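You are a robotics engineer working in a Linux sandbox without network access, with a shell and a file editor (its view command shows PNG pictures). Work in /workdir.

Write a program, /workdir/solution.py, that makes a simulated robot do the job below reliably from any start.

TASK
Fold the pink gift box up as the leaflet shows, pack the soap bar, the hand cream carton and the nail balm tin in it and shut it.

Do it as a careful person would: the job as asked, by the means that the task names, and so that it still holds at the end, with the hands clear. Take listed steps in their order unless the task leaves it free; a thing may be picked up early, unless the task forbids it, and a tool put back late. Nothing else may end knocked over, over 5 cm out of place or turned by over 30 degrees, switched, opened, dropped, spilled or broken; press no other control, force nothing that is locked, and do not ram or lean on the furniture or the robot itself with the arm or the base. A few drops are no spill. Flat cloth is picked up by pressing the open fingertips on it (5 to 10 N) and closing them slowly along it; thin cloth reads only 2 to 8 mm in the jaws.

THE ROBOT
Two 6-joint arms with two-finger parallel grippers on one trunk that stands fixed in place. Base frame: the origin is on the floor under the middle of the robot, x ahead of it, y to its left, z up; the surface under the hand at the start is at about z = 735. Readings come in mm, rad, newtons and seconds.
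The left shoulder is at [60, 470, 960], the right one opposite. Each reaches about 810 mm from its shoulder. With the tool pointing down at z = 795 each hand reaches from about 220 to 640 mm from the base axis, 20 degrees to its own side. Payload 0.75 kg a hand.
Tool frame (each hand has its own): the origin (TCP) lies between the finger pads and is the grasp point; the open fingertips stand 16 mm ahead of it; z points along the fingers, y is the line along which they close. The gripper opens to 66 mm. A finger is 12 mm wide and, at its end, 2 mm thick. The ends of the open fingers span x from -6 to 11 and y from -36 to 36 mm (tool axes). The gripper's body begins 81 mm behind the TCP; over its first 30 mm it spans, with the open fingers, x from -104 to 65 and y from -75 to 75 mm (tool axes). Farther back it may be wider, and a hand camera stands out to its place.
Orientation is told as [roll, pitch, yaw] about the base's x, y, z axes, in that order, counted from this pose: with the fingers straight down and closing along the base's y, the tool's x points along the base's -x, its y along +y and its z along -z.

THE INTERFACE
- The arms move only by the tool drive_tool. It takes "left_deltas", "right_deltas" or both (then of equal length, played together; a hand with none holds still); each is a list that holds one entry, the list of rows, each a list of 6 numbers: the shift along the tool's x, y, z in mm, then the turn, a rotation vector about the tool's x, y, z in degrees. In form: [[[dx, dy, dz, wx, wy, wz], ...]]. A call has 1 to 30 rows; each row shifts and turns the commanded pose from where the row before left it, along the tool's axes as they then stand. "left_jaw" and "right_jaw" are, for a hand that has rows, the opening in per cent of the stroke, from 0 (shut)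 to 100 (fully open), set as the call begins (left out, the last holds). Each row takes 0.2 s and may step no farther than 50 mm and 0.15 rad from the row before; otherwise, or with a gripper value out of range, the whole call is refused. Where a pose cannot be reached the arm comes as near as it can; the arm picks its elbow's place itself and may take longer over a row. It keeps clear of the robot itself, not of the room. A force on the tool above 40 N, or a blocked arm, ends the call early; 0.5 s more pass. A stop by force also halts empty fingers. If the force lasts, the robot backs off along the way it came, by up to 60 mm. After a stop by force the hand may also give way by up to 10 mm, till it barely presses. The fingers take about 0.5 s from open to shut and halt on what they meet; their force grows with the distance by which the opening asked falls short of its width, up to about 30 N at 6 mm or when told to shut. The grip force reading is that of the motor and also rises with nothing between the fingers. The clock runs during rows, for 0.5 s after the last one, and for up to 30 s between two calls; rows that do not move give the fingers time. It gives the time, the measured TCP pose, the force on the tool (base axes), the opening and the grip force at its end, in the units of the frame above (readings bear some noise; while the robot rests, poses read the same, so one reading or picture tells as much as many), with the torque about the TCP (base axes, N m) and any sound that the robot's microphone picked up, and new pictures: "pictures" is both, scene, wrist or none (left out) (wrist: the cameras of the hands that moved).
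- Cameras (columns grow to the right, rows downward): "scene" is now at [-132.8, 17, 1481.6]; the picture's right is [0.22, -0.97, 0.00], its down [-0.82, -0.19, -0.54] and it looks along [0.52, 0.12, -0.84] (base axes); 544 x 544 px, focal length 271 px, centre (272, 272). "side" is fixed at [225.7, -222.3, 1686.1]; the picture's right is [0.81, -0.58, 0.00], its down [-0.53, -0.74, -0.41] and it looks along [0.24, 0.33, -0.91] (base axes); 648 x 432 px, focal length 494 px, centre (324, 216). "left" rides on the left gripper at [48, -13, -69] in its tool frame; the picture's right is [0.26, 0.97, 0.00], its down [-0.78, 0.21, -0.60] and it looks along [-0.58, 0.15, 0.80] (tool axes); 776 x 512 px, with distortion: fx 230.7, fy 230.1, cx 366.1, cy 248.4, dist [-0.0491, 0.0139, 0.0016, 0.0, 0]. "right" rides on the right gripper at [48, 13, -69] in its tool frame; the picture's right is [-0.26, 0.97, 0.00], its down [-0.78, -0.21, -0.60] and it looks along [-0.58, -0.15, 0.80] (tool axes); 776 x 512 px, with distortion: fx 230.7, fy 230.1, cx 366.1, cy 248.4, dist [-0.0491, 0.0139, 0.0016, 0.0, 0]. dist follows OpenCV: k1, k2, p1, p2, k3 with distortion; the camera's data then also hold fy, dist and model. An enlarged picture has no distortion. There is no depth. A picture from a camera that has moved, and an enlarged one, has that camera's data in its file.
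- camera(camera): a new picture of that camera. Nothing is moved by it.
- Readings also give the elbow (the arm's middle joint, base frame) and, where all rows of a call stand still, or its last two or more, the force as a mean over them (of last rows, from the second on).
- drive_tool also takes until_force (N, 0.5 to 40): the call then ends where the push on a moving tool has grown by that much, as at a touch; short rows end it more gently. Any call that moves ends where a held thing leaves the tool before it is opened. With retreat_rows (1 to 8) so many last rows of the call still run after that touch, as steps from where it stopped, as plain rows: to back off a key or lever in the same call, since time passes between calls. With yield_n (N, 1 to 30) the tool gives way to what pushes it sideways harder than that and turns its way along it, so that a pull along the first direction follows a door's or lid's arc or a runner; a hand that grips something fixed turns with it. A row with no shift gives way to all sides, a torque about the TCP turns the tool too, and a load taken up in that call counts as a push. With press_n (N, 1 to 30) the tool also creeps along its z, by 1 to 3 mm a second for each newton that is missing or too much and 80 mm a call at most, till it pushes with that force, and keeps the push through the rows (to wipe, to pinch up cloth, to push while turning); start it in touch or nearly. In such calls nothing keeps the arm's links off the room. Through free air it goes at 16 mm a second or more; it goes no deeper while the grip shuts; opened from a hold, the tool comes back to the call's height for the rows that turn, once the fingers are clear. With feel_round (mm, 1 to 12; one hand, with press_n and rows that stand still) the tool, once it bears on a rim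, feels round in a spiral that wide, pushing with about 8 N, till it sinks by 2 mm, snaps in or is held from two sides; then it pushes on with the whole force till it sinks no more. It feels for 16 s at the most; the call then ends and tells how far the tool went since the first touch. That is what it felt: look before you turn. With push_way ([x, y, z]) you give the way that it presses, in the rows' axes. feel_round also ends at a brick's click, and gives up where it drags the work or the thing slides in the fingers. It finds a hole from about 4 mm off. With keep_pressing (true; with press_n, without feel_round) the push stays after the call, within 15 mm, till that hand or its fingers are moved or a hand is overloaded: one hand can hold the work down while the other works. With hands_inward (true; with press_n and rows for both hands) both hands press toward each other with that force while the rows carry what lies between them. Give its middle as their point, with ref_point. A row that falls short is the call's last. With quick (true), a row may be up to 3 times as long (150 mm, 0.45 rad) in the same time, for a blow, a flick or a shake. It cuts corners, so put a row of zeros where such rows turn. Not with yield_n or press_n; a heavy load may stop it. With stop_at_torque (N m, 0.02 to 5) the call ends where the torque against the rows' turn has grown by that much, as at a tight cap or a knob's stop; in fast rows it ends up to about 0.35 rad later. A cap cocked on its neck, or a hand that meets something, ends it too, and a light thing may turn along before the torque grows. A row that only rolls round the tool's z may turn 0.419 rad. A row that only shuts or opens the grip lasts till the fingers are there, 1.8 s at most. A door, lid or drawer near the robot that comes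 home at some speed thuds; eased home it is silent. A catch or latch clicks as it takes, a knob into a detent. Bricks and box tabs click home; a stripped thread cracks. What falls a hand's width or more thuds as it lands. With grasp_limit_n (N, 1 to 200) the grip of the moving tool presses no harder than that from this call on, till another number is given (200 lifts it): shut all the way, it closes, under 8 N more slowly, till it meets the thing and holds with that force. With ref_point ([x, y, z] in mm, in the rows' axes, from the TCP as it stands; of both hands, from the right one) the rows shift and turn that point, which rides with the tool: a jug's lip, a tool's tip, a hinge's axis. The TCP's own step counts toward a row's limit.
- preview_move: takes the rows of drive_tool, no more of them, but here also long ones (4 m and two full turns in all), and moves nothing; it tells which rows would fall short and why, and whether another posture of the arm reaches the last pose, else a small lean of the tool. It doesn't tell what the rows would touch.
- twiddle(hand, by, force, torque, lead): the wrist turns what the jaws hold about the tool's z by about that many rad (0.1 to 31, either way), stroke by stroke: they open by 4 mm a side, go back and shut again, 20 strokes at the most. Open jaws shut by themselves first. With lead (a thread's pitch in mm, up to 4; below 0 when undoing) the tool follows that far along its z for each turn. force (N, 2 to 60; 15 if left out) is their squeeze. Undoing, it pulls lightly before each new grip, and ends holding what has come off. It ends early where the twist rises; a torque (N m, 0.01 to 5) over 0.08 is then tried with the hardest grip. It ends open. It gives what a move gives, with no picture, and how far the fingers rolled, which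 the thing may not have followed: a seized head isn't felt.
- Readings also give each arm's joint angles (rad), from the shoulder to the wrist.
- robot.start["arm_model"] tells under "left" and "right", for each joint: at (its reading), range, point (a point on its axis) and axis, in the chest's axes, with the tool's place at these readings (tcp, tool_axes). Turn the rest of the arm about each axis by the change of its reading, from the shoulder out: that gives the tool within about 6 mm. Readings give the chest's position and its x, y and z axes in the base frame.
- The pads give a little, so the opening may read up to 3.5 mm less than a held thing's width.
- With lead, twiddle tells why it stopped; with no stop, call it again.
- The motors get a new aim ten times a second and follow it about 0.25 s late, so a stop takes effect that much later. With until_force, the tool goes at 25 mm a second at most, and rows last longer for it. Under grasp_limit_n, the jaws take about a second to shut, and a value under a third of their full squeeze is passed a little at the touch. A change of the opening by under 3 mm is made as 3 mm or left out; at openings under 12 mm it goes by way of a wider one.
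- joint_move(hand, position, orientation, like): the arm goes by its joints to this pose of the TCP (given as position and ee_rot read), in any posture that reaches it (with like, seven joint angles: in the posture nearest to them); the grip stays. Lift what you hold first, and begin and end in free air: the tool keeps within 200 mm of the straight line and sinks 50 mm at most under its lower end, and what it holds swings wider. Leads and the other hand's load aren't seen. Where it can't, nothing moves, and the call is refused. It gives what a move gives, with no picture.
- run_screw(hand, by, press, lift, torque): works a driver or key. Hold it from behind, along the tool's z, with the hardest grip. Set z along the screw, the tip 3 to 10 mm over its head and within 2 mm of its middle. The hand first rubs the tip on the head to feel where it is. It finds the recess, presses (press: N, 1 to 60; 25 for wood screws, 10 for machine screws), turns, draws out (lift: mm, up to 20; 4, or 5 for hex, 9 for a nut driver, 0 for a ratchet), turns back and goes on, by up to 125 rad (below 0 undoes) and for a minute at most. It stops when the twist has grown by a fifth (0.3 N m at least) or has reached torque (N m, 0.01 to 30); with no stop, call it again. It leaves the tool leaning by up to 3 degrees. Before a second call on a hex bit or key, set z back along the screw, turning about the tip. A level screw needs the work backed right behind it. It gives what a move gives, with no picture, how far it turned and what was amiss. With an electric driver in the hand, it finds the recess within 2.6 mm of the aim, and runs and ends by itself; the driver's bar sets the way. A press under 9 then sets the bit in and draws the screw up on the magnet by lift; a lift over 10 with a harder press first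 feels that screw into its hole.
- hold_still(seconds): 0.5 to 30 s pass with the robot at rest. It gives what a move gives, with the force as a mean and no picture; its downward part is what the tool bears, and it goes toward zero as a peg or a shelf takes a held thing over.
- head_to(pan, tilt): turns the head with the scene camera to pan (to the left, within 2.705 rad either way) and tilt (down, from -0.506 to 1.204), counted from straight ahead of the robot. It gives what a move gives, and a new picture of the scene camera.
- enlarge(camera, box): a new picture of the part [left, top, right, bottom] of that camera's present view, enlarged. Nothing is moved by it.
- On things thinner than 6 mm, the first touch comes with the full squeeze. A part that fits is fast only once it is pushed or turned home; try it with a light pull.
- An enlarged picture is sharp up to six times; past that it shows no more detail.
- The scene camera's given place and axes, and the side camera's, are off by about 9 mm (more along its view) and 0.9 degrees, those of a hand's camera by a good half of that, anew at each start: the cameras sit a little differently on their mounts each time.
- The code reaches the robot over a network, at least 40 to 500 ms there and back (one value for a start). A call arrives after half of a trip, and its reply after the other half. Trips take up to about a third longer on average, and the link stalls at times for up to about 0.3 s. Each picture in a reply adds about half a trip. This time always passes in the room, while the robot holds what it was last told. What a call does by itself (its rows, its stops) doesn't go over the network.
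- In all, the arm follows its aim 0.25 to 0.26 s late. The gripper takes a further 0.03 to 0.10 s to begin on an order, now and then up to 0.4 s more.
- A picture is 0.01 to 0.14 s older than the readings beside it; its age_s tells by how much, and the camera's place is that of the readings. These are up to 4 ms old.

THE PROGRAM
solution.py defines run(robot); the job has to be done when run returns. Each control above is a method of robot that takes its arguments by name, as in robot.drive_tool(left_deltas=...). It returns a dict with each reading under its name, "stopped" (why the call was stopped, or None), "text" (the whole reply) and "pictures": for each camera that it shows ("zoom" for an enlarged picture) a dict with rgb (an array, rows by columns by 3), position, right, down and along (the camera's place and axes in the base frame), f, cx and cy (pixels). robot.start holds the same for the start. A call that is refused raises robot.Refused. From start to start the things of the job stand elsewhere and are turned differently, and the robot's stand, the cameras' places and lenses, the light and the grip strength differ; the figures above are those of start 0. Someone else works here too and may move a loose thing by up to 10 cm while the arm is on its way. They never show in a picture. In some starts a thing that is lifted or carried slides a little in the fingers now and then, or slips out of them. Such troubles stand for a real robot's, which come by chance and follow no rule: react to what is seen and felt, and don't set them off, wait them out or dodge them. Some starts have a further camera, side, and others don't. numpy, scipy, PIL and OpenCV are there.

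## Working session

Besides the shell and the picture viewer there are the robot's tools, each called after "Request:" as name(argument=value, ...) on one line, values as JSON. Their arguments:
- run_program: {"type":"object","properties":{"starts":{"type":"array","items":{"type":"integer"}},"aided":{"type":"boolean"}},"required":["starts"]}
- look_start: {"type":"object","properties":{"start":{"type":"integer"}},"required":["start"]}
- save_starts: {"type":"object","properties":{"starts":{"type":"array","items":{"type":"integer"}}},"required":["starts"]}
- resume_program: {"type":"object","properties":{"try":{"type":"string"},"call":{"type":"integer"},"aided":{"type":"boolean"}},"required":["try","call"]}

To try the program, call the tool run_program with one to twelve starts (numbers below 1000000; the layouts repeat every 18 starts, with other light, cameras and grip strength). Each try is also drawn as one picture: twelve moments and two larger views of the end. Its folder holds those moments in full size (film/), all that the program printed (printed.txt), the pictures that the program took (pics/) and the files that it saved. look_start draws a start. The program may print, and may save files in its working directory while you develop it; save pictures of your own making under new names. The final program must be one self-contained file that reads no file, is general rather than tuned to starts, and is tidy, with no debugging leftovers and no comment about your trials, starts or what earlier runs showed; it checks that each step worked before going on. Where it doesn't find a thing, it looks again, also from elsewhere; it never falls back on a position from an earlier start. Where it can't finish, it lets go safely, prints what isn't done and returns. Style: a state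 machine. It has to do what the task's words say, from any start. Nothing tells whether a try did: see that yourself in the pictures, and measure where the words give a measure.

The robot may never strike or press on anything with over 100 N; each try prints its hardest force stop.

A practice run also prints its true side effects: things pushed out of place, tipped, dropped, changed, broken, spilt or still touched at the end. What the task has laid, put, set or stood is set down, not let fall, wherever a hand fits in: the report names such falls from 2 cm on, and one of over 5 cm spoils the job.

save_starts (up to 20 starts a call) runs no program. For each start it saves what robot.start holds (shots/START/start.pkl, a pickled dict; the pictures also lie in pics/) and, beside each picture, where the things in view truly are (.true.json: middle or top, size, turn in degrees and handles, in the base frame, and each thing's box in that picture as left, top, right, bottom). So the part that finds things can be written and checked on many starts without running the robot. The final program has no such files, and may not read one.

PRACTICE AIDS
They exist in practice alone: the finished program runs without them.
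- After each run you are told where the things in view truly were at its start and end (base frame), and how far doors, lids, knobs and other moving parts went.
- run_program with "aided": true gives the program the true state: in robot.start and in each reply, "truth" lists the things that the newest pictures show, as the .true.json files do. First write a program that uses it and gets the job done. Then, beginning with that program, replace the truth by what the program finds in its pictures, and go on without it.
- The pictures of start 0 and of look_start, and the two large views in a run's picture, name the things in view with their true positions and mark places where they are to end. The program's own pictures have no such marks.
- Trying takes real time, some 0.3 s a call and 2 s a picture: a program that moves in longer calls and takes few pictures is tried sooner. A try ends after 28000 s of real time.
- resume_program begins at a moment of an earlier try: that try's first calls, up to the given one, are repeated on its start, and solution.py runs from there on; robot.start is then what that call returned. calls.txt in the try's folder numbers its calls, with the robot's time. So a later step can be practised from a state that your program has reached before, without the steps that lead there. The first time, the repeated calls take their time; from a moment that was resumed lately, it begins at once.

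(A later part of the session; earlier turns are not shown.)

```bash
cd /workdir && wc -l src/* && ls runs | tail -5 && cat mk.sh && cat ov.sh && cat lg.sh
```

```text
   161 src/a_base.py
   142 src/b_arm.py
   102 src/c_motion.py
    53 src/d_finger.py
   143 src/e_box.py
   282 src/f_plan.py
   207 src/g_scene.py
   472 src/h_moves.py
   105 src/i_pack.py
   180 src/j_track.py
   142 src/k_watch.py
    84 src/l_find.py
   245 src/m_job.py
  2318 total
054_start38
054_start42
054_start45
054_start48
055_start34
#!/bin/bash
# mk.sh experiment.py [checkpoint.pkl]
cat src/[a-z]_*.py dev/devkit.py $1 > solution.py
if [ -n "$2" ]; then python3 -c "
import base64,sys,re
f='$2'; n=re.search(r'_(\d+)\.pkl',f).group(1)
print('CK=',base64.b64encode(open(f,'rb').read())); print('CKN=',n); print(f,'call',n,file=sys.stderr)" >> solution.py; fi
python3 -m py_compile solution.py
#!/bin/bash
for d in /workdir/runs/$1_start*; do echo "== ${d##*start}: $(grep "TROUBLE\|GIVING\|Error\|^END\|jammed" $d/out.txt | sed -E 's/\(the readings.*//; s/stopped: stopped in//; s/ the / /g; s/TROUBLE/T/' | cut -c1-110 | uniq -f2 | tr '\n' ';')"; done
#!/bin/bash
# lg.sh start [run]   (F=pattern: print from the first line that matches)
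d=$(ls -d /workdir/runs/${2:-*}_start$1 | tail -1)
sed -n "/${F:-.}/,\$p" $d/out.txt | grep -v "^cal\|^\[\|^station\|costs [0-6]\.\|^ *[~^]*$\|^tray\|^clamped \(0.[6-9]\|1.[0-6]\)\| top gap\|File\|^ *self\.\|^ *if \|^ *try" | sed -E "s/'//g;"'s/ +/ /g; s/cpu=[0-9]+ //; s/ t=[0-9]+//; s/\[ /[/g; s/ \]/]/g; s/ \[\]//; s/ \{\}//; s/array//g; s/\(the readings.*//; s/; the commanded.*//; s/(along|pitch|flip): //g; s/ the / /g; s/([0-9])\.([], ])/\1\2/g; s/[(),]//g; s/(fro|rim|inn|lfe|lbe|rfe|rbe)=(8[5-9]|9[0-2]) ?//g; s/(lef|rig)=(89|90) ?//g; s/-> moved/->/; s/\| err \[-?0[.0-9]* -?0[.0-9]* -?0[.0-5]*\] ?/|/; s/hold box down/pin/' | awk '/^stroke/{printf "%s%s/%s ",(p?"":"strokes(" $2 ") "),$4,$5;p=1;next}{p=0;print}' | cut -c1-${W:-190}
```

```bash
cd /workdir && cat src/h_moves.py
```

```text
# ---------------------------------------------------------------- folding moves
# A move is worked out in the box frame, from a carton that lies at the origin.

X_AXIS, Y_AXIS = vec(1, 0, 0), vec(0, 1, 0)
NO_PUSH = np.zeros(3)
FLIPS = (1, -1)
DWELL = 8.0
LOCKED = dict.fromkeys(("left", "right", "front", "rim", "inner", "left front ear", "right front ear"), 90)
FULL_GRIP = 200
SKIN = Solid(finger_corners(1, 0, 60)).edge_points(1.5)
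SHUT_SKIN = np.vstack([SKIN, SKIN * (1, -1, 1)])


def side_of(name):
    return -1 if "left" in name else 1


def drawn_back(pose, distance):
    return pose.shifted(-distance * pose.R[:, 2])


def clamp(box, name, spot, inward, pitch, flip):
    """The tool pose with a fingertip on each face of a panel, pointing along `inward` turned by the pitch."""
    frame = box.frame(name)
    normal = frame.R[:, 2]
    return tool_pose(frame(vec(*spot, 0)), turn(normal, pitch) @ axes_of(frame.R @ inward, flip * normal))


def press_on(box, name, spot, R, finger, gap):
    """The tool pose at which one finger, with its tip over a spot, just touches a panel's outer face."""
    frame, edges = box.frame(name), PANEL_EDGES[name]
    pose = tool_pose(frame(vec(*spot, 0)), R, TIP + (0, finger * (gap / 2 + 0.4), 0))
    skin = (frame.inv() @ pose)((SKIN + (0, gap / 2, 0)) * (1, finger, 1) if gap else SHUT_SKIN)
    over = (skin[:, :2] @ edges[:, :2].T + edges[:, 2] < 0).all(1)
    return pose.shifted(-frame.R[:, 2] * (skin[over, 2].max() + CARD / 2))


def pad(finger, gap, depth=0.0):
    """The point of a finger's inner face that lies `depth` behind its tip."""
    return TIP + (0, finger * (gap / 2 - 0.4 + 0.095 * depth), -depth)


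class Pin(Move):
    """Bears on the box with shut fingers, clear of all that stands up in the given stages."""

    def __init__(self, ways, stages, force):
        points = np.vstack([stage.everything for stage in stages])
        points = points[np.unique(np.round(points / 3), axis=0, return_index=True)[1]]
        super().__init__("hold the box down", ways, [Stage(points[points[:, 2] > CARD + 2])] * 2)
        self.force = force

    @staticmethod
    def way(touch, effort):
        return Way([drawn_back(touch, 25).shifted(8 * UP), touch.shifted(5 * UP)], 0, effort, touch=touch)

    @classmethod
    @lru_cache(None)
    def ways_to(cls, xs, ys, on_wall=False, effort=0.0):
        """Ways to set the fingertips on a flat panel, or the fingers' flank on a side wall."""
        ways = []
        for lean, azimuth, yaw in product((0, 15, 27, 38, 48, 60), range(0, 360, 30), range(0, 360, 45)):
            R = axes_of(pointing(azimuth, lean), pointing(yaw))
            skin = (SHUT_SKIN - TIP) @ R.T
            for x in xs:
                if -np.sign(x) * R[0, 2] > 0.5 if on_wall else lean < 50 and (lean or not azimuth):
                    flank = skin[np.abs(12 - np.sign(x) * skin[:, 0]) < 1.2] if on_wall else skin
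                    tip = vec(x, 0, HEIGHT + 1 if on_wall else CARD) - flank[flank[:, 2].argmin()]
                    ways += [cls.way(tool_pose(tip + y * Y_AXIS, R), effort + (lean / (70 if on_wall else 40)) ** 2)
                             for y in ys]
        return ways

    @classmethod
    def behind(cls, stages):
        xs = (-65, -30, 30, 65)
        return cls(cls.ways_to(xs, (30, 85)) + cls.ways_to(xs, (150,), effort=3)
                   + cls.ways_to((-HALF_X, HALF_X), (-15, 10, 35), on_wall=True, effort=4), stages, 10)

    def perform(self, job, plan):
        job.approach(plan)
        arm, touch = plan.arm, plan.place @ plan.way.touch
        job.move(arm, touch.shifted(7 * UP), free=True)
        if touch(TIP)[2] > TABLE + 20:
            job.settle(arm, touch.shifted(4 * UP), 0.9)
        job.move(arm, touch.shifted(0.5 * UP), speed=2, rest=0)
        job.press(arm, self.force)

    def release(self, job, plan):
        job.move(plan.arm, plan.poses[1], speed=3, push=NO_PUSH, rest=0)
        job.move(plan.arm, plan.poses[0])


class Fold(Move):
    """Lifts a flat panel or bends it over: one fingertip bears inside the crease while the other draws the edge in."""

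    LEVEL, ROLL, PUSH, LIFTED = -1.6, 35, 12, 39

    def __init__(self, box, name, top, inset):
        parent, point, axis, outline = PANELS[name]
        self.axis = vec(*axis, 0)
        self.out = cross(UP, self.axis)
        corners = np.c_[outline, np.zeros(len(outline))]
        widths = (corners - vec(*point, 0)) @ self.out
        self.width = widths.max()
        self.middle = corners[widths > self.width - 0.5].mean(0) - self.width * self.out
        self.angle, self.top = max(0, box.angles[name]), top
        self.straddle = min(inset, FULL_GAP - 4.5 - self.width * cosd(self.angle - 3))
        if self.angle < self.LIFTED:
            self.inset = self.straddle = min(self.straddle, 14)
            keys = [(self.angle, -2, 66), (self.angle + 22, self.ROLL / 2, 60), (45, self.ROLL, 66)]
        else:
            self.inset = inset
            keys = [(self.angle, -2, 66), (self.angle, self.last_roll(), 66), (top, self.last_roll(), 10)]
        keys, ways = keys[:1] + keys, []
        for along, pitch, flip in product((0,) if "wing" in name else (-30, 0, 30), range(-36, 37, 12), FLIPS):
            way = Way([None] * 4, [key[2] for key in keys], (pitch / 20) ** 2 + (along / 40) ** 2,
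                      along=along, pitch=pitch, flip=flip)
            way.poses = [self.pose(way, roll, gap) for _, roll, gap in keys]
            way.poses[0] = way.poses[0].shifted(58 * UP + (self.inset - self.straddle) * self.out)
            ways.append(way)
        touch = (parent, name, name + " front ear", name + " back ear")
        super().__init__("fold the " + name, ways, [Stage.of(box.bent({name: key[0]}), touch) for key in keys])
        self.outcomes = [box.bent({name: 46 if self.angle < self.LIFTED else SET_SHARE * top - 5})]
        self.swept = swept([box.bent({name: angle}).points() for angle in range(50, top, 10)])

    def pose(self, way, roll, gap):
        """The inner fingertip stands at the inset while the hand rolls over it."""
        R = turn(self.axis, roll) @ turn(self.out, way.pitch) @ axes_of(-UP, way.flip * self.out)
        corner = pad(-way.flip, gap) - (4.85 * np.sign(R[2, 0]) * bool(way.pitch), 0, 0)
        return tool_pose(self.middle - self.inset * self.out + way.along * self.axis + 3.5 * UP, R, corner)

    def last_roll(self):
        """The roll that keeps the inner finger clear of the panel when it is bent farthest."""
        left = 178.5 - self.top
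        slope = np.degrees(np.arctan2(self.width * sind(left), self.width * cosd(left) - self.inset + 3))
        return np.clip(85 - slope, 25, self.ROLL) if self.top > 120 else self.ROLL

    def span(self, angle, roll):
        """The gap at which the outer finger holds the panel at an angle."""
        depth = self.width * sind(angle - roll) - self.inset * sind(roll)
        by_edge = self.inset * cosd(roll) + self.width * cosd(angle - roll) - 0.095 * depth - 1
        return max(by_edge, (self.inset * sind(angle) + 1) / sind(angle - roll) if angle - roll > 60 else 0)

    def perform(self, job, plan):
        arm, (hover, level) = plan.arm, job.approach(plan)[:2]

        def pose(*key):
            return plan.place @ self.pose(plan.way, *key)
        job.move(arm, hover.shifted(-52 * UP), speed=12, free=True)
        job.move(arm, level.shifted(6 * UP), speed=3, free=True)
        job.settle(arm, level.shifted(6 * UP), tries=2)
        job.move(arm, level, speed=2, rest=0)
        job.press(arm, self.PUSH)
        self.inset = (self.middle - (plan.place.inv() @ arm.true_pose())(pad(-plan.way.flip, arm.gap))) @ self.out
        (self.lift if self.angle < self.LIFTED else self.bend)(job, arm, pose)
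        job.move(arm, level.shifted(6 * UP), push=NO_PUSH, speed=4, rest=0)
        job.move(arm, hover)

    def lift(self, job, arm, pose):
        """Pinches the panel's edge and rolls it up, stroke by stroke, until it is steep enough to yield to the jaws."""
        angle = self.angle
        for _ in range(5):
            gap = self.span(angle, 0)
            job.move(arm, pose(min(4, self.LEVEL + 0.35 * angle), gap), speed=1.5, jaw=gap)
            job.move(arm, jaw=gap - 16, grasp_limit_n=7)
            held = arm.gap > gap - 14.5 or angle > 12
            yielded = arm.gap < gap - 8 and angle > 24
            job.say("stroke", self.inset, angle, gap, arm.gap)
            while angle > 12 and self.span(angle, 0) > arm.gap + 3.5:
                angle += 1
            rolls = np.linspace(0, self.ROLL, 9)[1:]
            angles = rolls + np.degrees(np.arcsin(np.minimum(0.9, sind(angle + 1) + self.inset * sind(rolls) / self.width)))
            job.move(arm, *[pose(roll, self.span(bent, roll) - roll / 9) for roll, bent in zip(rolls, angles)],
                     speed=6, rest=8)
            angle = min(34, SET_SHARE * angles[-1] - 7) if held else max(angle, 4)
            self.let_go(job, arm, pose, self.ROLL)
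            if yielded:
                break

    def bend(self, job, arm, pose):
        """Shuts the jaws step by step, so that the outer finger bends the panel past upright."""
        last = self.span(self.angle, 6)
        job.move(arm, pose(6, min(last, FULL_GAP)), speed=4, jaw=last, rest=0)
        for angle in np.linspace(self.angle, self.top, 120):
            roll = np.clip(angle - 72, 6, self.last_roll())
            gap = self.span(angle, roll)
            if last - gap > (2 if angle == self.top else 5.5):
                job.move(arm, pose(roll, gap), speed=30, jaw=gap, rest=0, grasp_limit_n=14)
                last = gap
                if arm.gap > gap + 13:
                    job.say("jammed", angle, gap, arm.gap)
                    return self.let_go(job, arm, pose, roll)
        if self.top > 120:
            job.move(arm, pose(roll, gap), speed=3, push=-16 * UP, jaw=0, rest=2)
        job.wait(DWELL)
        job.probe(arm, "bent", self.inset, gap)
        return self.let_go(job, arm, pose, roll)

    def let_go(self, job, arm, pose, roll):
        for gap in np.linspace(arm.gap, FULL_GAP, 2 + int((FULL_GAP - arm.gap) / 14))[1:]:
            job.move(arm, pose(roll, gap), jaw=gap, rest=0, speed=12, grasp_limit_n=FULL_GRIP, push=-10 * UP)
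        job.move(arm, pose(self.LEVEL, FULL_GAP), speed=12, rest=0, push=-self.PUSH * UP)


class Lead(Move):
    """Clamps an upright panel from above and leads the box through states; it dwells between two legs."""

    def __init__(self, what, grips, legs, pitches, speed):
        self.legs, self.speed, self.outcomes = legs, speed, legs[-1][-1:]
        states = [legs[0][0]] + legs[0][::max(1, len(legs[0]) // 5)] + [legs[0][-1]] + [legs[-1][-1]] * 2
        ways = []
        for (name, y, effort), pitch, flip in product(grips, pitches, FLIPS):
            grip = (name, (side_of(name) * 122, y), -side_of(name) * X_AXIS, pitch, flip)
            poses = [clamp(state, *grip) for state in states]
            poses[0], poses[-1] = drawn_back(poses[0], 42), drawn_back(poses[-1], 42)
            ways.append(Way(poses, [20, 20] + [2] * (len(poses) - 4) + [16, 16], effort + (pitch / max(pitches)) ** 2,
                            grip=grip))
        super().__init__(what, ways, [Stage.of(state, [grip[0] for grip in grips]) for state in states])

    @classmethod
    def swivel(cls, box, ear, top):
        """Swings an ear inward round its crease, well past square."""
        wall, angle = PANELS[ear][0], box.angles[ear]
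        square = box.bent({wall: min(90, box.angles[wall])})
        legs = [[square.bent({ear: between}) for between in np.linspace(*leg)[1:]] for leg in ((angle, top, 16), (top, 88, 6))]
        move = cls("fold the " + ear, [(ear, -94 if "front" in ear else 94, 0)], [[box] + legs[0], legs[1]],
                   range(-30, 31, 10), 22)
        spots = Pin.ways_to((-68, -35, 0, 35, 68), (-150, -90, 0, 90, 150)) \
            + Pin.ways_to((-side_of(ear) * HALF_X,), (-35, 0, 35), on_wall=True, effort=4)
        move.helpers = [(Pin(spots, move.stages, 8), slice(None))]
        return move

    @classmethod
    def by_wall(cls, what, *legs):
        walls = [wall for wall in SIDES if legs[0][0].angles[wall] > 60]
        return cls(what, [(wall, y, (y / 30) ** 2) for wall in walls for y in (-15, 0, 15)], legs, range(-50, 51, 10), 14)

    @classmethod
    def tip_forward(cls, box, top):
        """Bends the front crease by tipping the box forward onto its front wall."""
        states = [box.at(pivot(vec(0, -HALF_Y, CARD / 2), X_AXIS, angle)).bent({"front": max(angle, box.angles["front"])})
                  for angle in np.linspace(0, top, 8)]
        back = [state.bent({"front": max(state.angles["front"], 0.54 * top)}) for state in states[::-1]]
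        return cls.by_wall("raise the front wall", states, back)

    @classmethod
    def rock(cls, what, box, *angles):
        """Rocks the box about its back crease, through these angles of its floor."""
        angles = (box.angles["floor"],) + angles
        return cls.by_wall(what, *[[box.bent({"floor": angle, "back": max(angle, box.angles["back"])})
                                    for angle in np.linspace(first, last, 8)] for first, last in zip(angles, angles[1:])])

    def perform(self, job, plan, pin=None):
        arm = plan.arm
        if pin:
            pin.move.perform(job, pin)
        job.approach(plan)
        job.move(arm, plan.poses[1], speed=10, free=True)
        job.move(arm, jaw=0, rest=2, grasp_limit_n=FULL_GRIP)
        job.say("clamped", arm.gap)
        for leg in self.legs:
            job.move(arm, *[plan.place @ clamp(state, *plan.way.grip) for state in leg[1:]], speed=self.speed)
            if leg is not self.legs[-1]:
                job.wait(DWELL)
                job.probe(arm, "top")
        job.move(arm, jaw=16)
        job.move(arm, plan.poses[-1], speed=12)
        if pin:
            pin.move.release(job, pin)


def drag(box, lane, tray):
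    """The move that takes the box along a free lane. A tray that lies on the blank is held back by its far side."""
    move = Lead.by_wall("move the box", [box] + [box.at(place.shifted(3 * UP)) for place in lane] + [box.at(lane[-1])])
    move.swept = move.swept[:0]
    if tray:
        touches = [(tray.shifted(2.5 * UP) @ way.touch, way.effort) for way in Pin.ways_to((-74, 0, 74), (-84, 0, 84))]
        aways = cdist([touch(TIP) for touch, _ in touches], box.points()[::3]).min(1)
        pin = Pin([Pin.way(touch, effort + (80 / away) ** 2) for (touch, effort), away in zip(touches, aways)], move.stages, 6)
        pin.meets = ("tray",)
        move.helpers = [(pin, slice(None))]
    return move


def curled(box, front, curl):
    return box.bent({"front": front, "rim": min(90, curl), "inner": max(0, curl - 90)})


class Curl(Move):
    """Forks the front wall up, takes its top between the jaws and bends that inward at the rim."""

    FORK, SLOTS = 44, [10, 10, 10, 7, 7, 30, 30]

    def __init__(self, box):
        front = box.angles["front"]
        shares = (0, 0, 0, 0.28, 0.56, 0.81, 1)
        lifts = [box.bent({"front": front + (76 - front) * share}) for share in shares]
        bends = [curled(box, *key) for key in ((76, 0), (66, 14), (53, 35), (40, 58), (28, 82), (38, 45), (38, 45))]
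        ways = []
        for x, lean, pitch, flip in product(range(-40, 41, 20), (0, 12), range(-30, 31, 10), FLIPS):
            R = turn(Y_AXIS, pitch) @ axes_of(-UP, flip * Y_AXIS)
            poses = [tool_pose(state.frame("inner")(vec(x + 60 * tand(pitch), -165.1 - 2 * share, 0)),
                               turn(X_AXIS, lean * (1 - share)) @ R, pad(-flip, self.FORK, 14 + 10 * share))
                     for share, state in zip(shares, lifts)]
            poses[1] = poses[1].shifted(-(10 + 14 * tand(lean + 5)) * Y_AXIS)
            poses[0] = poses[1].shifted(30 * UP)
            for state, slot in zip(bends[:-2], self.SLOTS):
                fulcrum = state.frame("front")(vec(x, -103.5 - state.angles["rim"] / 18, CARD / 2))
                lever = state.frame("inner")(vec(x, -167.1, -CARD / 2)) - fulcrum
                tilt = np.arctan2(-lever[1], lever[2]) - np.arcsin((slot - 0.8) / np.linalg.norm(lever)) - 0.095 / cosd(pitch)
                poses.append(tool_pose(fulcrum, rot(tilt * X_AXIS) @ R, pad(flip, slot)))
            poses.append(clamp(bends[-1], "inner", (x, -140), Y_AXIS, pitch, flip))
            ways.append(Way(poses + [drawn_back(poses[-1], 55)], [self.FORK] * 7 + self.SLOTS,
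                            ((12 - lean) / 20) ** 2 + (pitch / 30) ** 2, flip=flip))
        stages = [Stage.of(state, ("inner", "rim", "front")) for state in lifts + bends]
        super().__init__("bend the front wall's top", ways, stages, [(Pin.behind(stages), slice(None))])
        self.outcomes = [curled(box, 42, 45)]

    def perform(self, job, plan, pin):
        pin.move.perform(job, pin)
        arm, poses, wide = plan.arm, job.approach(plan), self.SLOTS[0] + 8
        job.move(arm, poses[1], speed=8, free=True)
        job.move(arm, poses[2], speed=4)
        job.move(arm, *poses[3:7], speed=6)
        job.move(arm, poses[6].shifted(-plan.way.flip * poses[6].R[:, 1] * (self.FORK - wide) / 2), speed=12, jaw=wide, rest=0)
        job.move(arm, poses[7], speed=8)
        job.move(arm, jaw=self.SLOTS[0])
        for pose, gap in zip(poses[8:12], self.SLOTS[1:]):
            job.move(arm, pose, speed=12, jaw=gap)
        job.wait(DWELL)
        job.probe(arm, "bent")
        job.move(arm, poses[12], speed=14, jaw=self.SLOTS[-1])
        job.move(arm, poses[13], speed=12)
        pin.move.release(job, pin)


class Roll(Move):
    """Pushes the front wall upright, wipes the inner wall down inside it, and has the rim pressed until the tabs click."""

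    def __init__(self, box):
        front, curl = box.angles["front"], box.angles["rim"] + box.angles["inner"]
        # the front wall's angle, the curl, the fingertip's distance from the rim, the gap
        keys = [(front - 10, curl, 36, 0), (front - 10, curl, 36, 0), (front + 4, curl + 6, 35, 0), (62, curl + 14, 34, 13),
                (74, curl + 19, 34, 24), (79, max(74, curl + 22), 34, 35), (81, max(83, curl + 24), 34, 45),
                (81, max(93, curl + 26), 36, 53), (83, max(105, curl + 28), 36, 53), (87, max(118, curl + 30), 37, 48),
                (90, 135, 39, 42), (90, 152, 41, 31), (90, 166, 42, 20), (90, 180, 42, 8)]
        keys = keys if curl < 180 else [(90, 166, 42, 30)] * 2 + keys[-2:]
        states = [curled(box, *key[:2]) for key in keys]
        ways = []
        for x, pitch, flip in product((-40, -15, 15, 40), range(-30, 31, 15), FLIPS):
            R = turn(Y_AXIS, pitch) @ axes_of(-UP, flip * Y_AXIS)
            poses = [press_on(state, "inner", (x, -116.2 - key[2]), R, flip, key[3]) for key, state in zip(keys, states)]
            poses[0] = poses[0].shifted(max(30, HEIGHT + 20 - poses[0](TIP)[2]) * UP)
            ways.append(Way(poses, [key[3] for key in keys], (pitch / 30) ** 2))
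        stages = [Stage.of(state, ("front", "rim", "inner", "left front ear", "right front ear"))
                  for state in [box, box] + states[2:]]
        on_rim = [Pin.way(tool_pose((x, -56, 54.5), axes_of(pointing(90 + 90 * np.sign(x) + skew, lean), flip * X_AXIS)),
                          (lean / 40) ** 2)
                  for x, lean, skew, flip in product((-70, -50, 50, 70), (0, 15, 27, 38), (-30, 0, 30), FLIPS)]
        press = Pin(on_rim, stages[-1:], 12)
        press.in_sight = False
        super().__init__("roll the front wall in", ways, stages, [(Pin.behind(stages), slice(None)), (press, slice(-1, None))])
        self.outcomes = [box.bent(LOCKED), curled(box, 52, 104)]

    def perform(self, job, plan, pin, press):
        pin.move.perform(job, pin)
        arm, poses = plan.arm, job.approach(plan)
        job.move(arm, poses[1], speed=8, free=True)
        for pose, gap in zip(poses[2:], plan.way.gaps[2:]):
            job.move(arm, pose, speed=7, jaw=gap, rest=0)
        job.move(arm, jaw=0, rest=3, grasp_limit_n=FULL_GRIP)
        job.move(arm, jaw=0, rest=3, grasp_limit_n=4)
        job.probe(arm, "pinched")
        if not 3 < arm.gap < 10:
            raise Trouble("the front wall isn't between the jaws")
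        job.carton = job.carton.bent(LOCKED)
        pin.move.release(job, pin)
        press.move.perform(job, press)
        press.move.release(job, press)
        job.park(press.arm)
        job.move(arm, jaw=30, rest=3, grasp_limit_n=FULL_GRIP)
        job.move(arm, poses[-1].shifted(65 * UP), speed=12)


def fork(lean, flip, way):
    """A hand with its jaws along x that leans along +y or -y: its axes, its tips' foremost edge, its flank's overhang."""
    R = turn(X_AXIS, way * lean) @ axes_of(-UP, flip * X_AXIS)
    camera_ahead = way * R[1, 0] > 0
    return R, vec(8.33 if camera_ahead else -1.37, 0, 16), (13.5 if camera_ahead else 20.5) - lean


class Shut(Move):
    """Pushes the back wall up and the lid over, while the other hand holds the box and then tucks the flap in."""

    GAP, AJAR = 60, 57

    def __init__(self, box):
        back, lid, flap = (box.angles[name] for name in ("back", "lid", "flap"))
        keys = [(back + (90 - back) * share, lid, flap) for share in (0, 0, 0, 1 / 3, 2 / 3, 1)] \
            + [(91, lid + (self.AJAR + 3 - lid) * share, flap) for share in (1 / 4, 2 / 4, 3 / 4, 1)] \
            + [(90, self.AJAR + 3, 105), (90, 77, 100), (90, 92, 90)]
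        states = [box.bent(dict(zip(("back", "lid", "flap"), key))) for key in keys]
        ways = []
        for first, last, flip in product((-15, 0, 15), (10, 20, 30, 40), FLIPS):
            poses = [self.push(state, first, last, flip) for state in states]
            poses[1] = poses[1].shifted((14 + max(0, 45 * tand(fork(first, flip, -1)[2]))) * Y_AXIS)
            poses[0] = poses[1].shifted(50 * UP)
            ways += self.across(poses, ((last - 25) / 25) ** 2 + ((first - 15) / 30) ** 2)
        stages = [Stage.of(state, ("lid", "flap", "left wing", "right wing")) for state in states]
        pin = Pin(Pin.ways_to((-HALF_X, HALF_X), (-38,), on_wall=True), stages[5:8], 12)
        super().__init__("shut the lid", ways, stages, [(pin, slice(10)), (self.tuck(box, states[10]), slice(9, 12))])
        self.outcomes = [box.bent({"back": 90, "lid": 90, "flap": 90})] \
            + [box.bent({"back": 52, "lid": sprung}) for sprung in (5, 30, 50)]

    def across(self, poses, effort):
        return [Way([pose.shifted(x * X_AXIS) for pose in poses], self.GAP, effort + (x / 20) ** 2) for x in (-20, 0, 20)]

    def push(self, box, first, last, flip):
        """The fingers' flank meets the lid's edge while the lid leans back; later their tips meet its face."""
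        tilt = box.angles["back"] + box.angles["lid"] - 90
        R, edge, overhang = fork(np.interp(tilt, (-50, 10), (first, last)), flip, -1)
        if tilt >= overhang:
            return press_on(box, "lid", (flip * self.GAP / 2, 161.5), R, 1, self.GAP)
        depth = np.interp(tilt, (-50, -10), (25, 62.5))
        return tool_pose(box.frame("lid")(vec(0, 224, -CARD / 2)) + depth * pointing(90, overhang), R, edge)

    def tuck(self, box, tucked):
        """The move that pushes the flap's edge in over the front wall."""
        track = [box.bent({"back": 90, "lid": self.AJAR, "flap": flap}).frame("flap")(vec(0, 269.3, -CARD / 2))
                 for flap in np.linspace(box.angles["flap"], 105, 5)]
        track[-1][1] = -48
        track = [track[0] + (0, -14, 40), track[0] + (0, -14, 0)] + track
        ways = []
        for lean, flip in product((10, 18, 26, 34, 42), FLIPS):
            R, edge, overhang = fork(lean, flip, 1)
            depths = np.clip(np.array(track)[:, 2] - 60.5 - 9.7 * sind(lean), 0, 20)
            poses = [tool_pose(point - depth * vec(0, tand(overhang) * (point[1] < -49), 1), R, edge)
                     for point, depth in zip(track, depths)]
            ways += self.across(poses + [poses[-1].shifted(vec(0, -45, 20))], ((overhang + 3) / 15) ** 2)
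        stage = Stage.of(tucked, ("flap", "front", "rim", "inner", "left front ear", "right front ear"))
        move = Move("tuck the flap in", ways, [stage] * (len(track) + 1))
        move.in_sight = False
        return move

    def perform(self, job, plan, pin, tuck):
        pin.move.perform(job, pin)
        arm, poses = plan.arm, job.approach(plan)
        job.move(arm, poses[1], speed=12, free=True)
        job.move(arm, *poses[2:6], speed=9)
        job.probe(pin.arm, "upright")
        job.move(arm, *poses[6:8], speed=5)
        job.move(arm, *poses[8:10], speed=3)
        job.probe(pin.arm, "ajar")
        pin.move.release(job, pin)
        job.carton = job.carton.bent({"back": 90, "lid": self.AJAR})
        job.approach(tuck)
        job.move(tuck.arm, tuck.poses[1], speed=8, free=True)
        job.probe(pin.arm, "ready")
        job.move(tuck.arm, *tuck.poses[2:5], speed=4)
        job.move(tuck.arm, *tuck.poses[5:-1], speed=3)
        job.probe(pin.arm, "in")
        job.move(arm, poses[11], speed=2)
        job.move(tuck.arm, tuck.poses[-1], speed=8)
        job.probe(pin.arm, "off")
        job.carton = job.carton.bent({"lid": 90, "flap": 90})
        job.park(tuck.arm)
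        job.move(arm, poses[12], speed=2)
        job.press(arm, 8)
        job.wait(DWELL + 2)
        job.move(arm, poses[12].shifted(20 * UP), speed=3, push=NO_PUSH)
        job.move(arm, poses[12].shifted(60 * UP))
```

```bash
cd /workdir && cat src/b_arm.py src/c_motion.py src/d_finger.py
```

```text
# ---------------------------------------------------------------- arms

TIP = vec(3.5, 0, 16)
WRIST = vec(0, 0, -100)
FULL_GAP = 66.0
JOINTS = [0, 1, 3, 4, 5, 6]
STIFFNESS = vec(250, 250, 230, 50, 120, 30) * 1000.0
FRICTION_LAG = vec(2.9, 13, 7, 2.5, 3.5, 2.3) / 1000.0
SHOULDER_FRICTION = 10.0
ERROR_SPREAD = np.r_[[0.03] * 6, [8.0] * 3, [0.006] * 3, [0.004] * 4, [0.6] * 3, [0.005] * 3]


class Arm:
    """Kinematics of one arm, the errors of its readings and the friction lag of its joints."""

    def __init__(self, side, start):
        model = start["arm_model"][side]
        chest = Pose(start["chest position"], np.array(start["chest axes"]).T)
        self.side = side
        self.sign = 1 if side == "left" else -1
        self.zero = np.array(model["at"])[JOINTS]
        self.limits = np.array(model["range"])[JOINTS]
        self.pivots = chest(np.array(model["point"])[JOINTS])
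        self.axes = unit(np.array(model["axis"])[JOINTS] @ chest.R.T)
        self.tool = chest @ Pose(model["tcp"], Rotation.from_matrix(np.array(model["tool_axes"]).T).as_matrix())
        self.errors = np.zeros(len(ERROR_SPREAD))
        self.mount = self.lens = None
        self.droop = np.zeros(6)
        self.laden = False
        self.read(start)
        self.rebase(self.reading)

    def read(self, reply):
        self.q = np.array(reply[self.side + "_joint angles"])[JOINTS]
        R = Rotation.from_euler("xyz", reply[self.side + "_ee_rot"]).as_matrix() @ TOOL_DOWN
        self.reading = Pose(reply[self.side + "_position"], R)
        self.gap = reply[self.side + "_finger_gap"]
        self.force = np.array(reply[self.side + "_wrist_force"])

    def rebase(self, aim):
        """Takes note of the pose from which the next rows count."""
        self.aim = aim
        self.q_goal = self.q.copy()
        self.heading = np.zeros(6)
        self.push = np.zeros(3)

    def frames(self, q):
        R, t = np.eye(3), np.zeros(3)
        pivots, axes = np.empty((6, 3)), np.empty((6, 3))
        for i in range(6):
            pivots[i], axes[i] = R @ self.pivots[i] + t, R @ self.axes[i]
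            step = rot(self.axes[i] * (q[i] - self.zero[i]))
            t = t + R @ (self.pivots[i] - step @ self.pivots[i])
            R = R @ step
        return Pose(t, R) @ self.tool, pivots, axes

    def jacobian(self, q):
        pose, pivots, axes = self.frames(q)
        return pose, np.vstack([np.cross(axes, pose.p - pivots).T, axes.T])

    def true_pose(self, q=None, errors=None):
        """Where the tool is at these joint readings, after offsets, sag and the stand's shift."""
        q = self.q if q is None else q
        errors = self.errors if errors is None else errors
        pose, pivots, axes = self.frames(q)
        weight_at = pivots[5] * 0.9 + 0.1 * pose.p
        levers = np.cross(weight_at - pivots[1:5], -UP)
        sag = (levers * axes[1:5]).sum(1) / vec(150, 150, 50, 50)
        pose = self.frames(q + errors[:6] + np.r_[0, errors[12:16] * sag, 0])[0]
        stand = rot(errors[9:12])
        return Pose(self.pivots[1] + errors[6:9] + stand @ (pose.p - self.pivots[1]), stand @ pose.R)

    def camera_pose(self, q=None, errors=None):
        errors = self.errors if errors is None else errors
        return self.true_pose(q, errors) @ self.mount.nudged(errors[16:])

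    def solve(self, goal, q, true=True):
        """Joint readings for a pose, and by how many mm they miss it."""
        weights = vec(1, 1, 1, 200, 200, 200)
        q = np.array(q, float)
        for _ in range(40):
            pose, J = self.jacobian(q)
            miss = (self.true_pose(q) if true else pose).twist_to(goal) * weights
            if np.abs(miss).max() < 0.03:
                break
            J = J * weights[:, None]
            step = np.linalg.solve(J.T @ J + 4 * np.eye(6), J.T @ miss)
            q = np.clip(q + step * min(1, 0.4 / np.abs(step).max()), self.limits[:, 0], self.limits[:, 1])
        return q, np.linalg.norm(miss)

    def postures(self, p, R):
        """Closed form for many true poses: readings for both bends of the wrist, the wrist's distance, the elbow."""
        upper, fore = self.pivots[2] - self.pivots[1], self.pivots[4] - self.pivots[2]
        a, b = np.linalg.norm(upper), np.linalg.norm(fore)
        ahead0 = unit((upper + fore) * (1, 1, 0))
        bearing0 = np.arctan2(ahead0[1], ahead0[0])
        upper0, fore0 = np.arctan2(upper[2], upper @ ahead0), np.arctan2(fore[2], fore @ ahead0)
        stand = rot(self.errors[9:12])
        R = stand.T @ R
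        d = (p - self.pivots[1] - self.errors[6:9]) @ stand - np.linalg.norm(self.tool.p - self.pivots[4]) * R[..., 2]
        span = np.linalg.norm(d, axis=-1)
        bearing, rise = np.arctan2(d[..., 1], d[..., 0]), np.arcsin(d[..., 2] / span)
        upper = rise + np.arccos(np.clip((a * a + span ** 2 - b * b) / (2 * a * span), -1, 1))
        fore = rise - np.arccos(np.clip((b * b + span ** 2 - a * a) / (2 * b * span), -1, 1))

        def forearm(bearing, rise):
            ahead = np.stack([np.cos(bearing) * np.cos(rise), np.sin(bearing) * np.cos(rise), np.sin(rise)], -1)
            left = np.stack([-np.sin(bearing), np.cos(bearing), 0 * bearing], -1)
            return np.stack([ahead, left, np.cross(ahead, left)], -2)
        straight = forearm(bearing0, fore0) @ self.frames(np.r_[self.zero[:3], 0, 0, 0])[0].R
        M = forearm(bearing, fore) @ R @ straight.T
        q = np.stack([self.zero[0] - self.sign * (bearing - bearing0), self.zero[1] - (upper - upper0),
                      self.zero[2] - (fore - upper) + (fore0 - upper0),
                      -self.sign * np.arctan2(M[..., 1, 0], -M[..., 2, 0]), np.arccos(np.clip(M[..., 0, 0], -1, 1)),
                      -self.sign * np.arctan2(M[..., 0, 1], M[..., 0, 2])], -1)
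        q = np.stack([q, q * vec(1, 1, 1, 1, -1, 1) + vec(0, 0, 0, np.pi, 0, np.pi)]) - self.errors[:6]
        elbow = self.pivots[1] + a * forearm(bearing, upper)[..., 0, :]
        return (q + np.pi) % (2 * np.pi) - np.pi, span, elbow

    def aims(self, path, pushes):
        """Poses to command, which lead the path by the friction lag and press with the given forces."""
        aims = []
        for q, push in zip(path, pushes):
            moving = np.abs(q - self.q_goal) > 0.0008
            self.heading = np.where(moving, np.sign(q - self.q_goal), self.heading)
            self.q_goal = np.where(moving, q, self.q_goal)
            pose, J = self.jacobian(q)
            lag = FRICTION_LAG * vec(1, 0.034 * np.linalg.norm((pose(WRIST) - self.pivots[1])[:2]) / 13, 1, 1, 1, 1)
            if push[2] < -9 and self.heading[1] * J[2, 1] > 0:
                push = push - SHOULDER_FRICTION * UP
            torque = J[:3].T @ push + J[3:].T @ cross(pose.R @ TIP, push)
            aims.append(self.frames(q + self.heading * lag + torque / STIFFNESS)[0].nudged(self.droop))
        self.q_goal, self.push = np.array(path[-1]), np.array(pushes[-1], float)
        return aims

    def learn_droop(self, gain):
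        """After a free move: takes up a share of what the tool still misses."""
        miss = self.frames(self.q)[0].twist_to(self.frames(self.q_goal)[0])
        if np.linalg.norm(miss[:3]) < 20:
            self.droop += gain * miss * vec(1, 1, 1, 0.5, 0.5, 0.5)


# ---------------------------------------------------------------- motion

JOINT_PACE = vec(1.6, 1.6, 1.3, 0.8, 0.8, 0.8)


def tool_pose(point, R, at=TIP):
    """The tool pose that puts the tool's point `at` on `point`."""
    return Pose(np.asarray(point, float) - R @ at, R)


class Motion:
    """Turns paths of true tool poses into the robot's rows."""

    def __init__(self, robot):
        self.robot = robot
        self.arms = {side: Arm(side, robot.start) for side in SIDES}
        self.clicks = 0

    def note(self, reply):
        self.clicks += str(reply.get("heard", "")).count("click")
        for arm in self.arms.values():
            arm.read(reply)
        return reply

    def line(self, arm, poses, speed, q=None):
        """Joint readings along straight pieces through the poses, `speed` mm a row at the fingertips."""
        q = arm.q_goal if q is None else q
        here, path = arm.true_pose(q), []
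        for goal in poses:
            start, end, w = here(TIP), goal(TIP), rotvec(goal.R @ here.R.T)
            count = int(max(1, np.ceil(np.linalg.norm(end - start) / speed), np.ceil(np.linalg.norm(w) * 200 / max(speed, 10))))
            for share in np.arange(1, count + 1) / count:
                q, miss = arm.solve(tool_pose(start + (end - start) * share, rot(w * share) @ here.R), q)
                if miss > 3:
                    raise Trouble(f"the {arm.side} hand can't reach {np.round(end)}")
                path.append(q)
            here = goal
        return path

    def play(self, arm, path, push=None, jaw=None, rest=1, free=False, **options):
        """Runs a joint path; `push` is a force in N, or one for each row. A free move teaches how the arm droops."""
        pushes = np.atleast_2d(arm.push if push is None else push)
        count = max(len(path), len(pushes)) + rest
        path = list(path) + [path[-1] if len(path) else arm.q_goal] * (count - len(path))
        aims = arm.aims(path, np.vstack([pushes, np.repeat(pushes[-1:], count - len(pushes), 0)]))
        if jaw is not None:
            options[arm.side + "_jaw"] = float(np.clip(100 * jaw / FULL_GAP, 0, 100))
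        while aims:
            rows, marks = self.rows(arm, aims)
            reply = self.note(self.robot.drive_tool(**{arm.side + "_deltas": [rows]}, **options))
            halt = reply["stopped"] or ("out of reach" in reply["text"] and "a pose was out of reach")
            if halt and "left the tool" not in halt:
                arm.rebase(arm.reading)
                raise Trouble(f"the {arm.side} hand was stopped: {halt}")
            if halt:
                row = re.search(r"row (\d+)", halt)
                marks = [0] + marks[:int(row.group(1)) - 1] if row else marks
                arm.aim = arm.reading
                if arm.laden:
                    arm.rebase(arm.reading)
                    raise Trouble(f"the {arm.side} hand has lost its load")
            aims = aims[marks[-1]:]
        if free and not arm.push.any():
            arm.learn_droop(0.5)

    @staticmethod
    def rows(arm, aims):
        """One call's rows toward the aims, and how many aims are reached after each row."""
        rows, marks, done = [], [], 0
        while len(rows) < 30 and done < len(aims):
            step, back = arm.aim.twist_to(aims[done]), arm.aim.R.T
            parts = 1 + int(max(np.linalg.norm(step[:3]) / 48, np.linalg.norm(step[3:]) / 0.145))
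            rows.append((np.r_[back @ step[:3], np.degrees(back @ step[3:])] / parts).tolist())
            arm.aim = arm.aim.nudged(step / parts)
            done += parts == 1
            marks.append(done)
        return rows, marks

    def move(self, arm, *poses, speed=20, free=False, **options):
        """Moves the tool in straight pieces through the poses."""
        path = self.line(arm, poses, speed)
        if free and path and speed > 8:
            last = path[-2] if len(path) > 1 else arm.q_goal
            path[-1:] = [last + (path[-1] - last) * share for share in (0.55, 0.85, 1.0)]
        self.play(arm, path, free=free, **options)

    def press(self, arm, force):
        self.play(arm, [], np.linspace(arm.push, -force * UP, 3))

    def wait(self, seconds):
        self.note(self.robot.hold_still(seconds=seconds))

    def settle(self, arm, goal, within=1.2, tries=4):
        """Corrects a free hand until its fingertips read close to the goal."""
        q = arm.solve(goal, arm.q)[0]
        for _ in range(tries):
            if np.linalg.norm(arm.true_pose()(TIP) - goal(TIP)) < within:
                break
            arm.q_goal = arm.q.copy()
            self.play(arm, [(q + arm.q) / 2, q], free=True)


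# ---------------------------------------------------------------- fingers in the hand cameras

def finger_corners(finger, gap=FULL_GAP, length=34.0):
    """Corners of the last `length` mm of a finger (+1 or -1) in the tool frame, the tip's four first."""
    tip = [(x, y, 0) for y in (-0.42, 1.29) for x in (-1.37, 8.33)]
    flare = [(-0.35, 0.095), (0.24, 0.095), (-0.377, 0.43), (0.206, 0.43)]
    root = [(x + dx * length, y + dy * length, -length) for (x, y, _), (dx, dy) in zip(tip, flare)]
    return (np.array(tip + root) + (0, gap / 2, 16)) * (1, finger, 1)


def steepest(profile, offsets):
    """Per row: the height and the interpolated place of the profile's peak."""
    best = profile.argmax(1)
    rows, k = np.arange(len(best)), np.clip(best, 1, profile.shape[1] - 2)
    before, peak, after = profile[rows, k - 1], profile[rows, k], profile[rows, k + 1]
    fine = np.clip(0.5 * (before - after) / np.minimum(before - 2 * peak + after, -1e-9), -1, 1)
    return np.where(best == k, peak, 0), offsets[k] + fine * (offsets[1] - offsets[0])


def find_mount(picture, sign):
    """The hand camera's pose in the tool frame, from the outline of the open fingers."""
    along = unit(vec(-0.5778, 0.153 * sign, 0.8017))
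    right = unit(cross(cross(along, vec(0.256 * sign, 0.9667, 0)), along))
    nominal = Pose((47.5, -12.6 * sign, -69.4), np.c_[right, cross(along, right), along])
    view, x = View(picture, nominal), np.zeros(6)
    for radius in (36, 24, 12, 6, 3, 3):
        pose, points, normals = nominal.nudged(x), [], []
        for corners in (finger_corners(1), finger_corners(-1)):
            uv = view.project(corners, pose)
            hull = ConvexHull(uv).vertices
            for a, b in zip(hull, np.roll(hull, -1)):
                length = np.linalg.norm(uv[b] - uv[a])
                if min(a, b) < 4 and length > 5:
                    for share in np.linspace(2 / length, 1 - 2 / length, int(min(12, length / 2.5))):
                        points.append(corners[a] + (corners[b] - corners[a]) * share)
                        normals.append((uv[b] - uv[a])[::-1] * (1, -1) / length)
        points, normals = np.array(points), np.array(normals)
        offsets = np.arange(-radius - 3, radius + 3.1, 0.5)
        uv = view.project(points, pose)
        light = view.sample(view.light, uv[:, None] + offsets[:, None] * normals[:, None])
        rise, shift = steepest((light[:, 8:-4] - light[:, 4:-8]) * (light[:, :-12] < 100), offsets[6:-6])
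        seen = rise > 20
        edges = uv + shift[:, None] * normals

        def misfit(x):
            across = ((view.project(points, nominal.nudged(x)) - edges) * normals).sum(1)
            return np.r_[across[seen], x[:3] / 10, x[3:] / 0.015]
        fit = least_squares(misfit, x, loss="soft_l1" if radius > 6 else "cauchy", f_scale=max(0.5, radius / 8),
                            x_scale=[1, 1, 1, 0.005, 0.005, 0.005])
        x = fit.x
    return nominal.nudged(x), (np.abs(fit.fun[:-6]) < 0.7).sum() / len(points)
```

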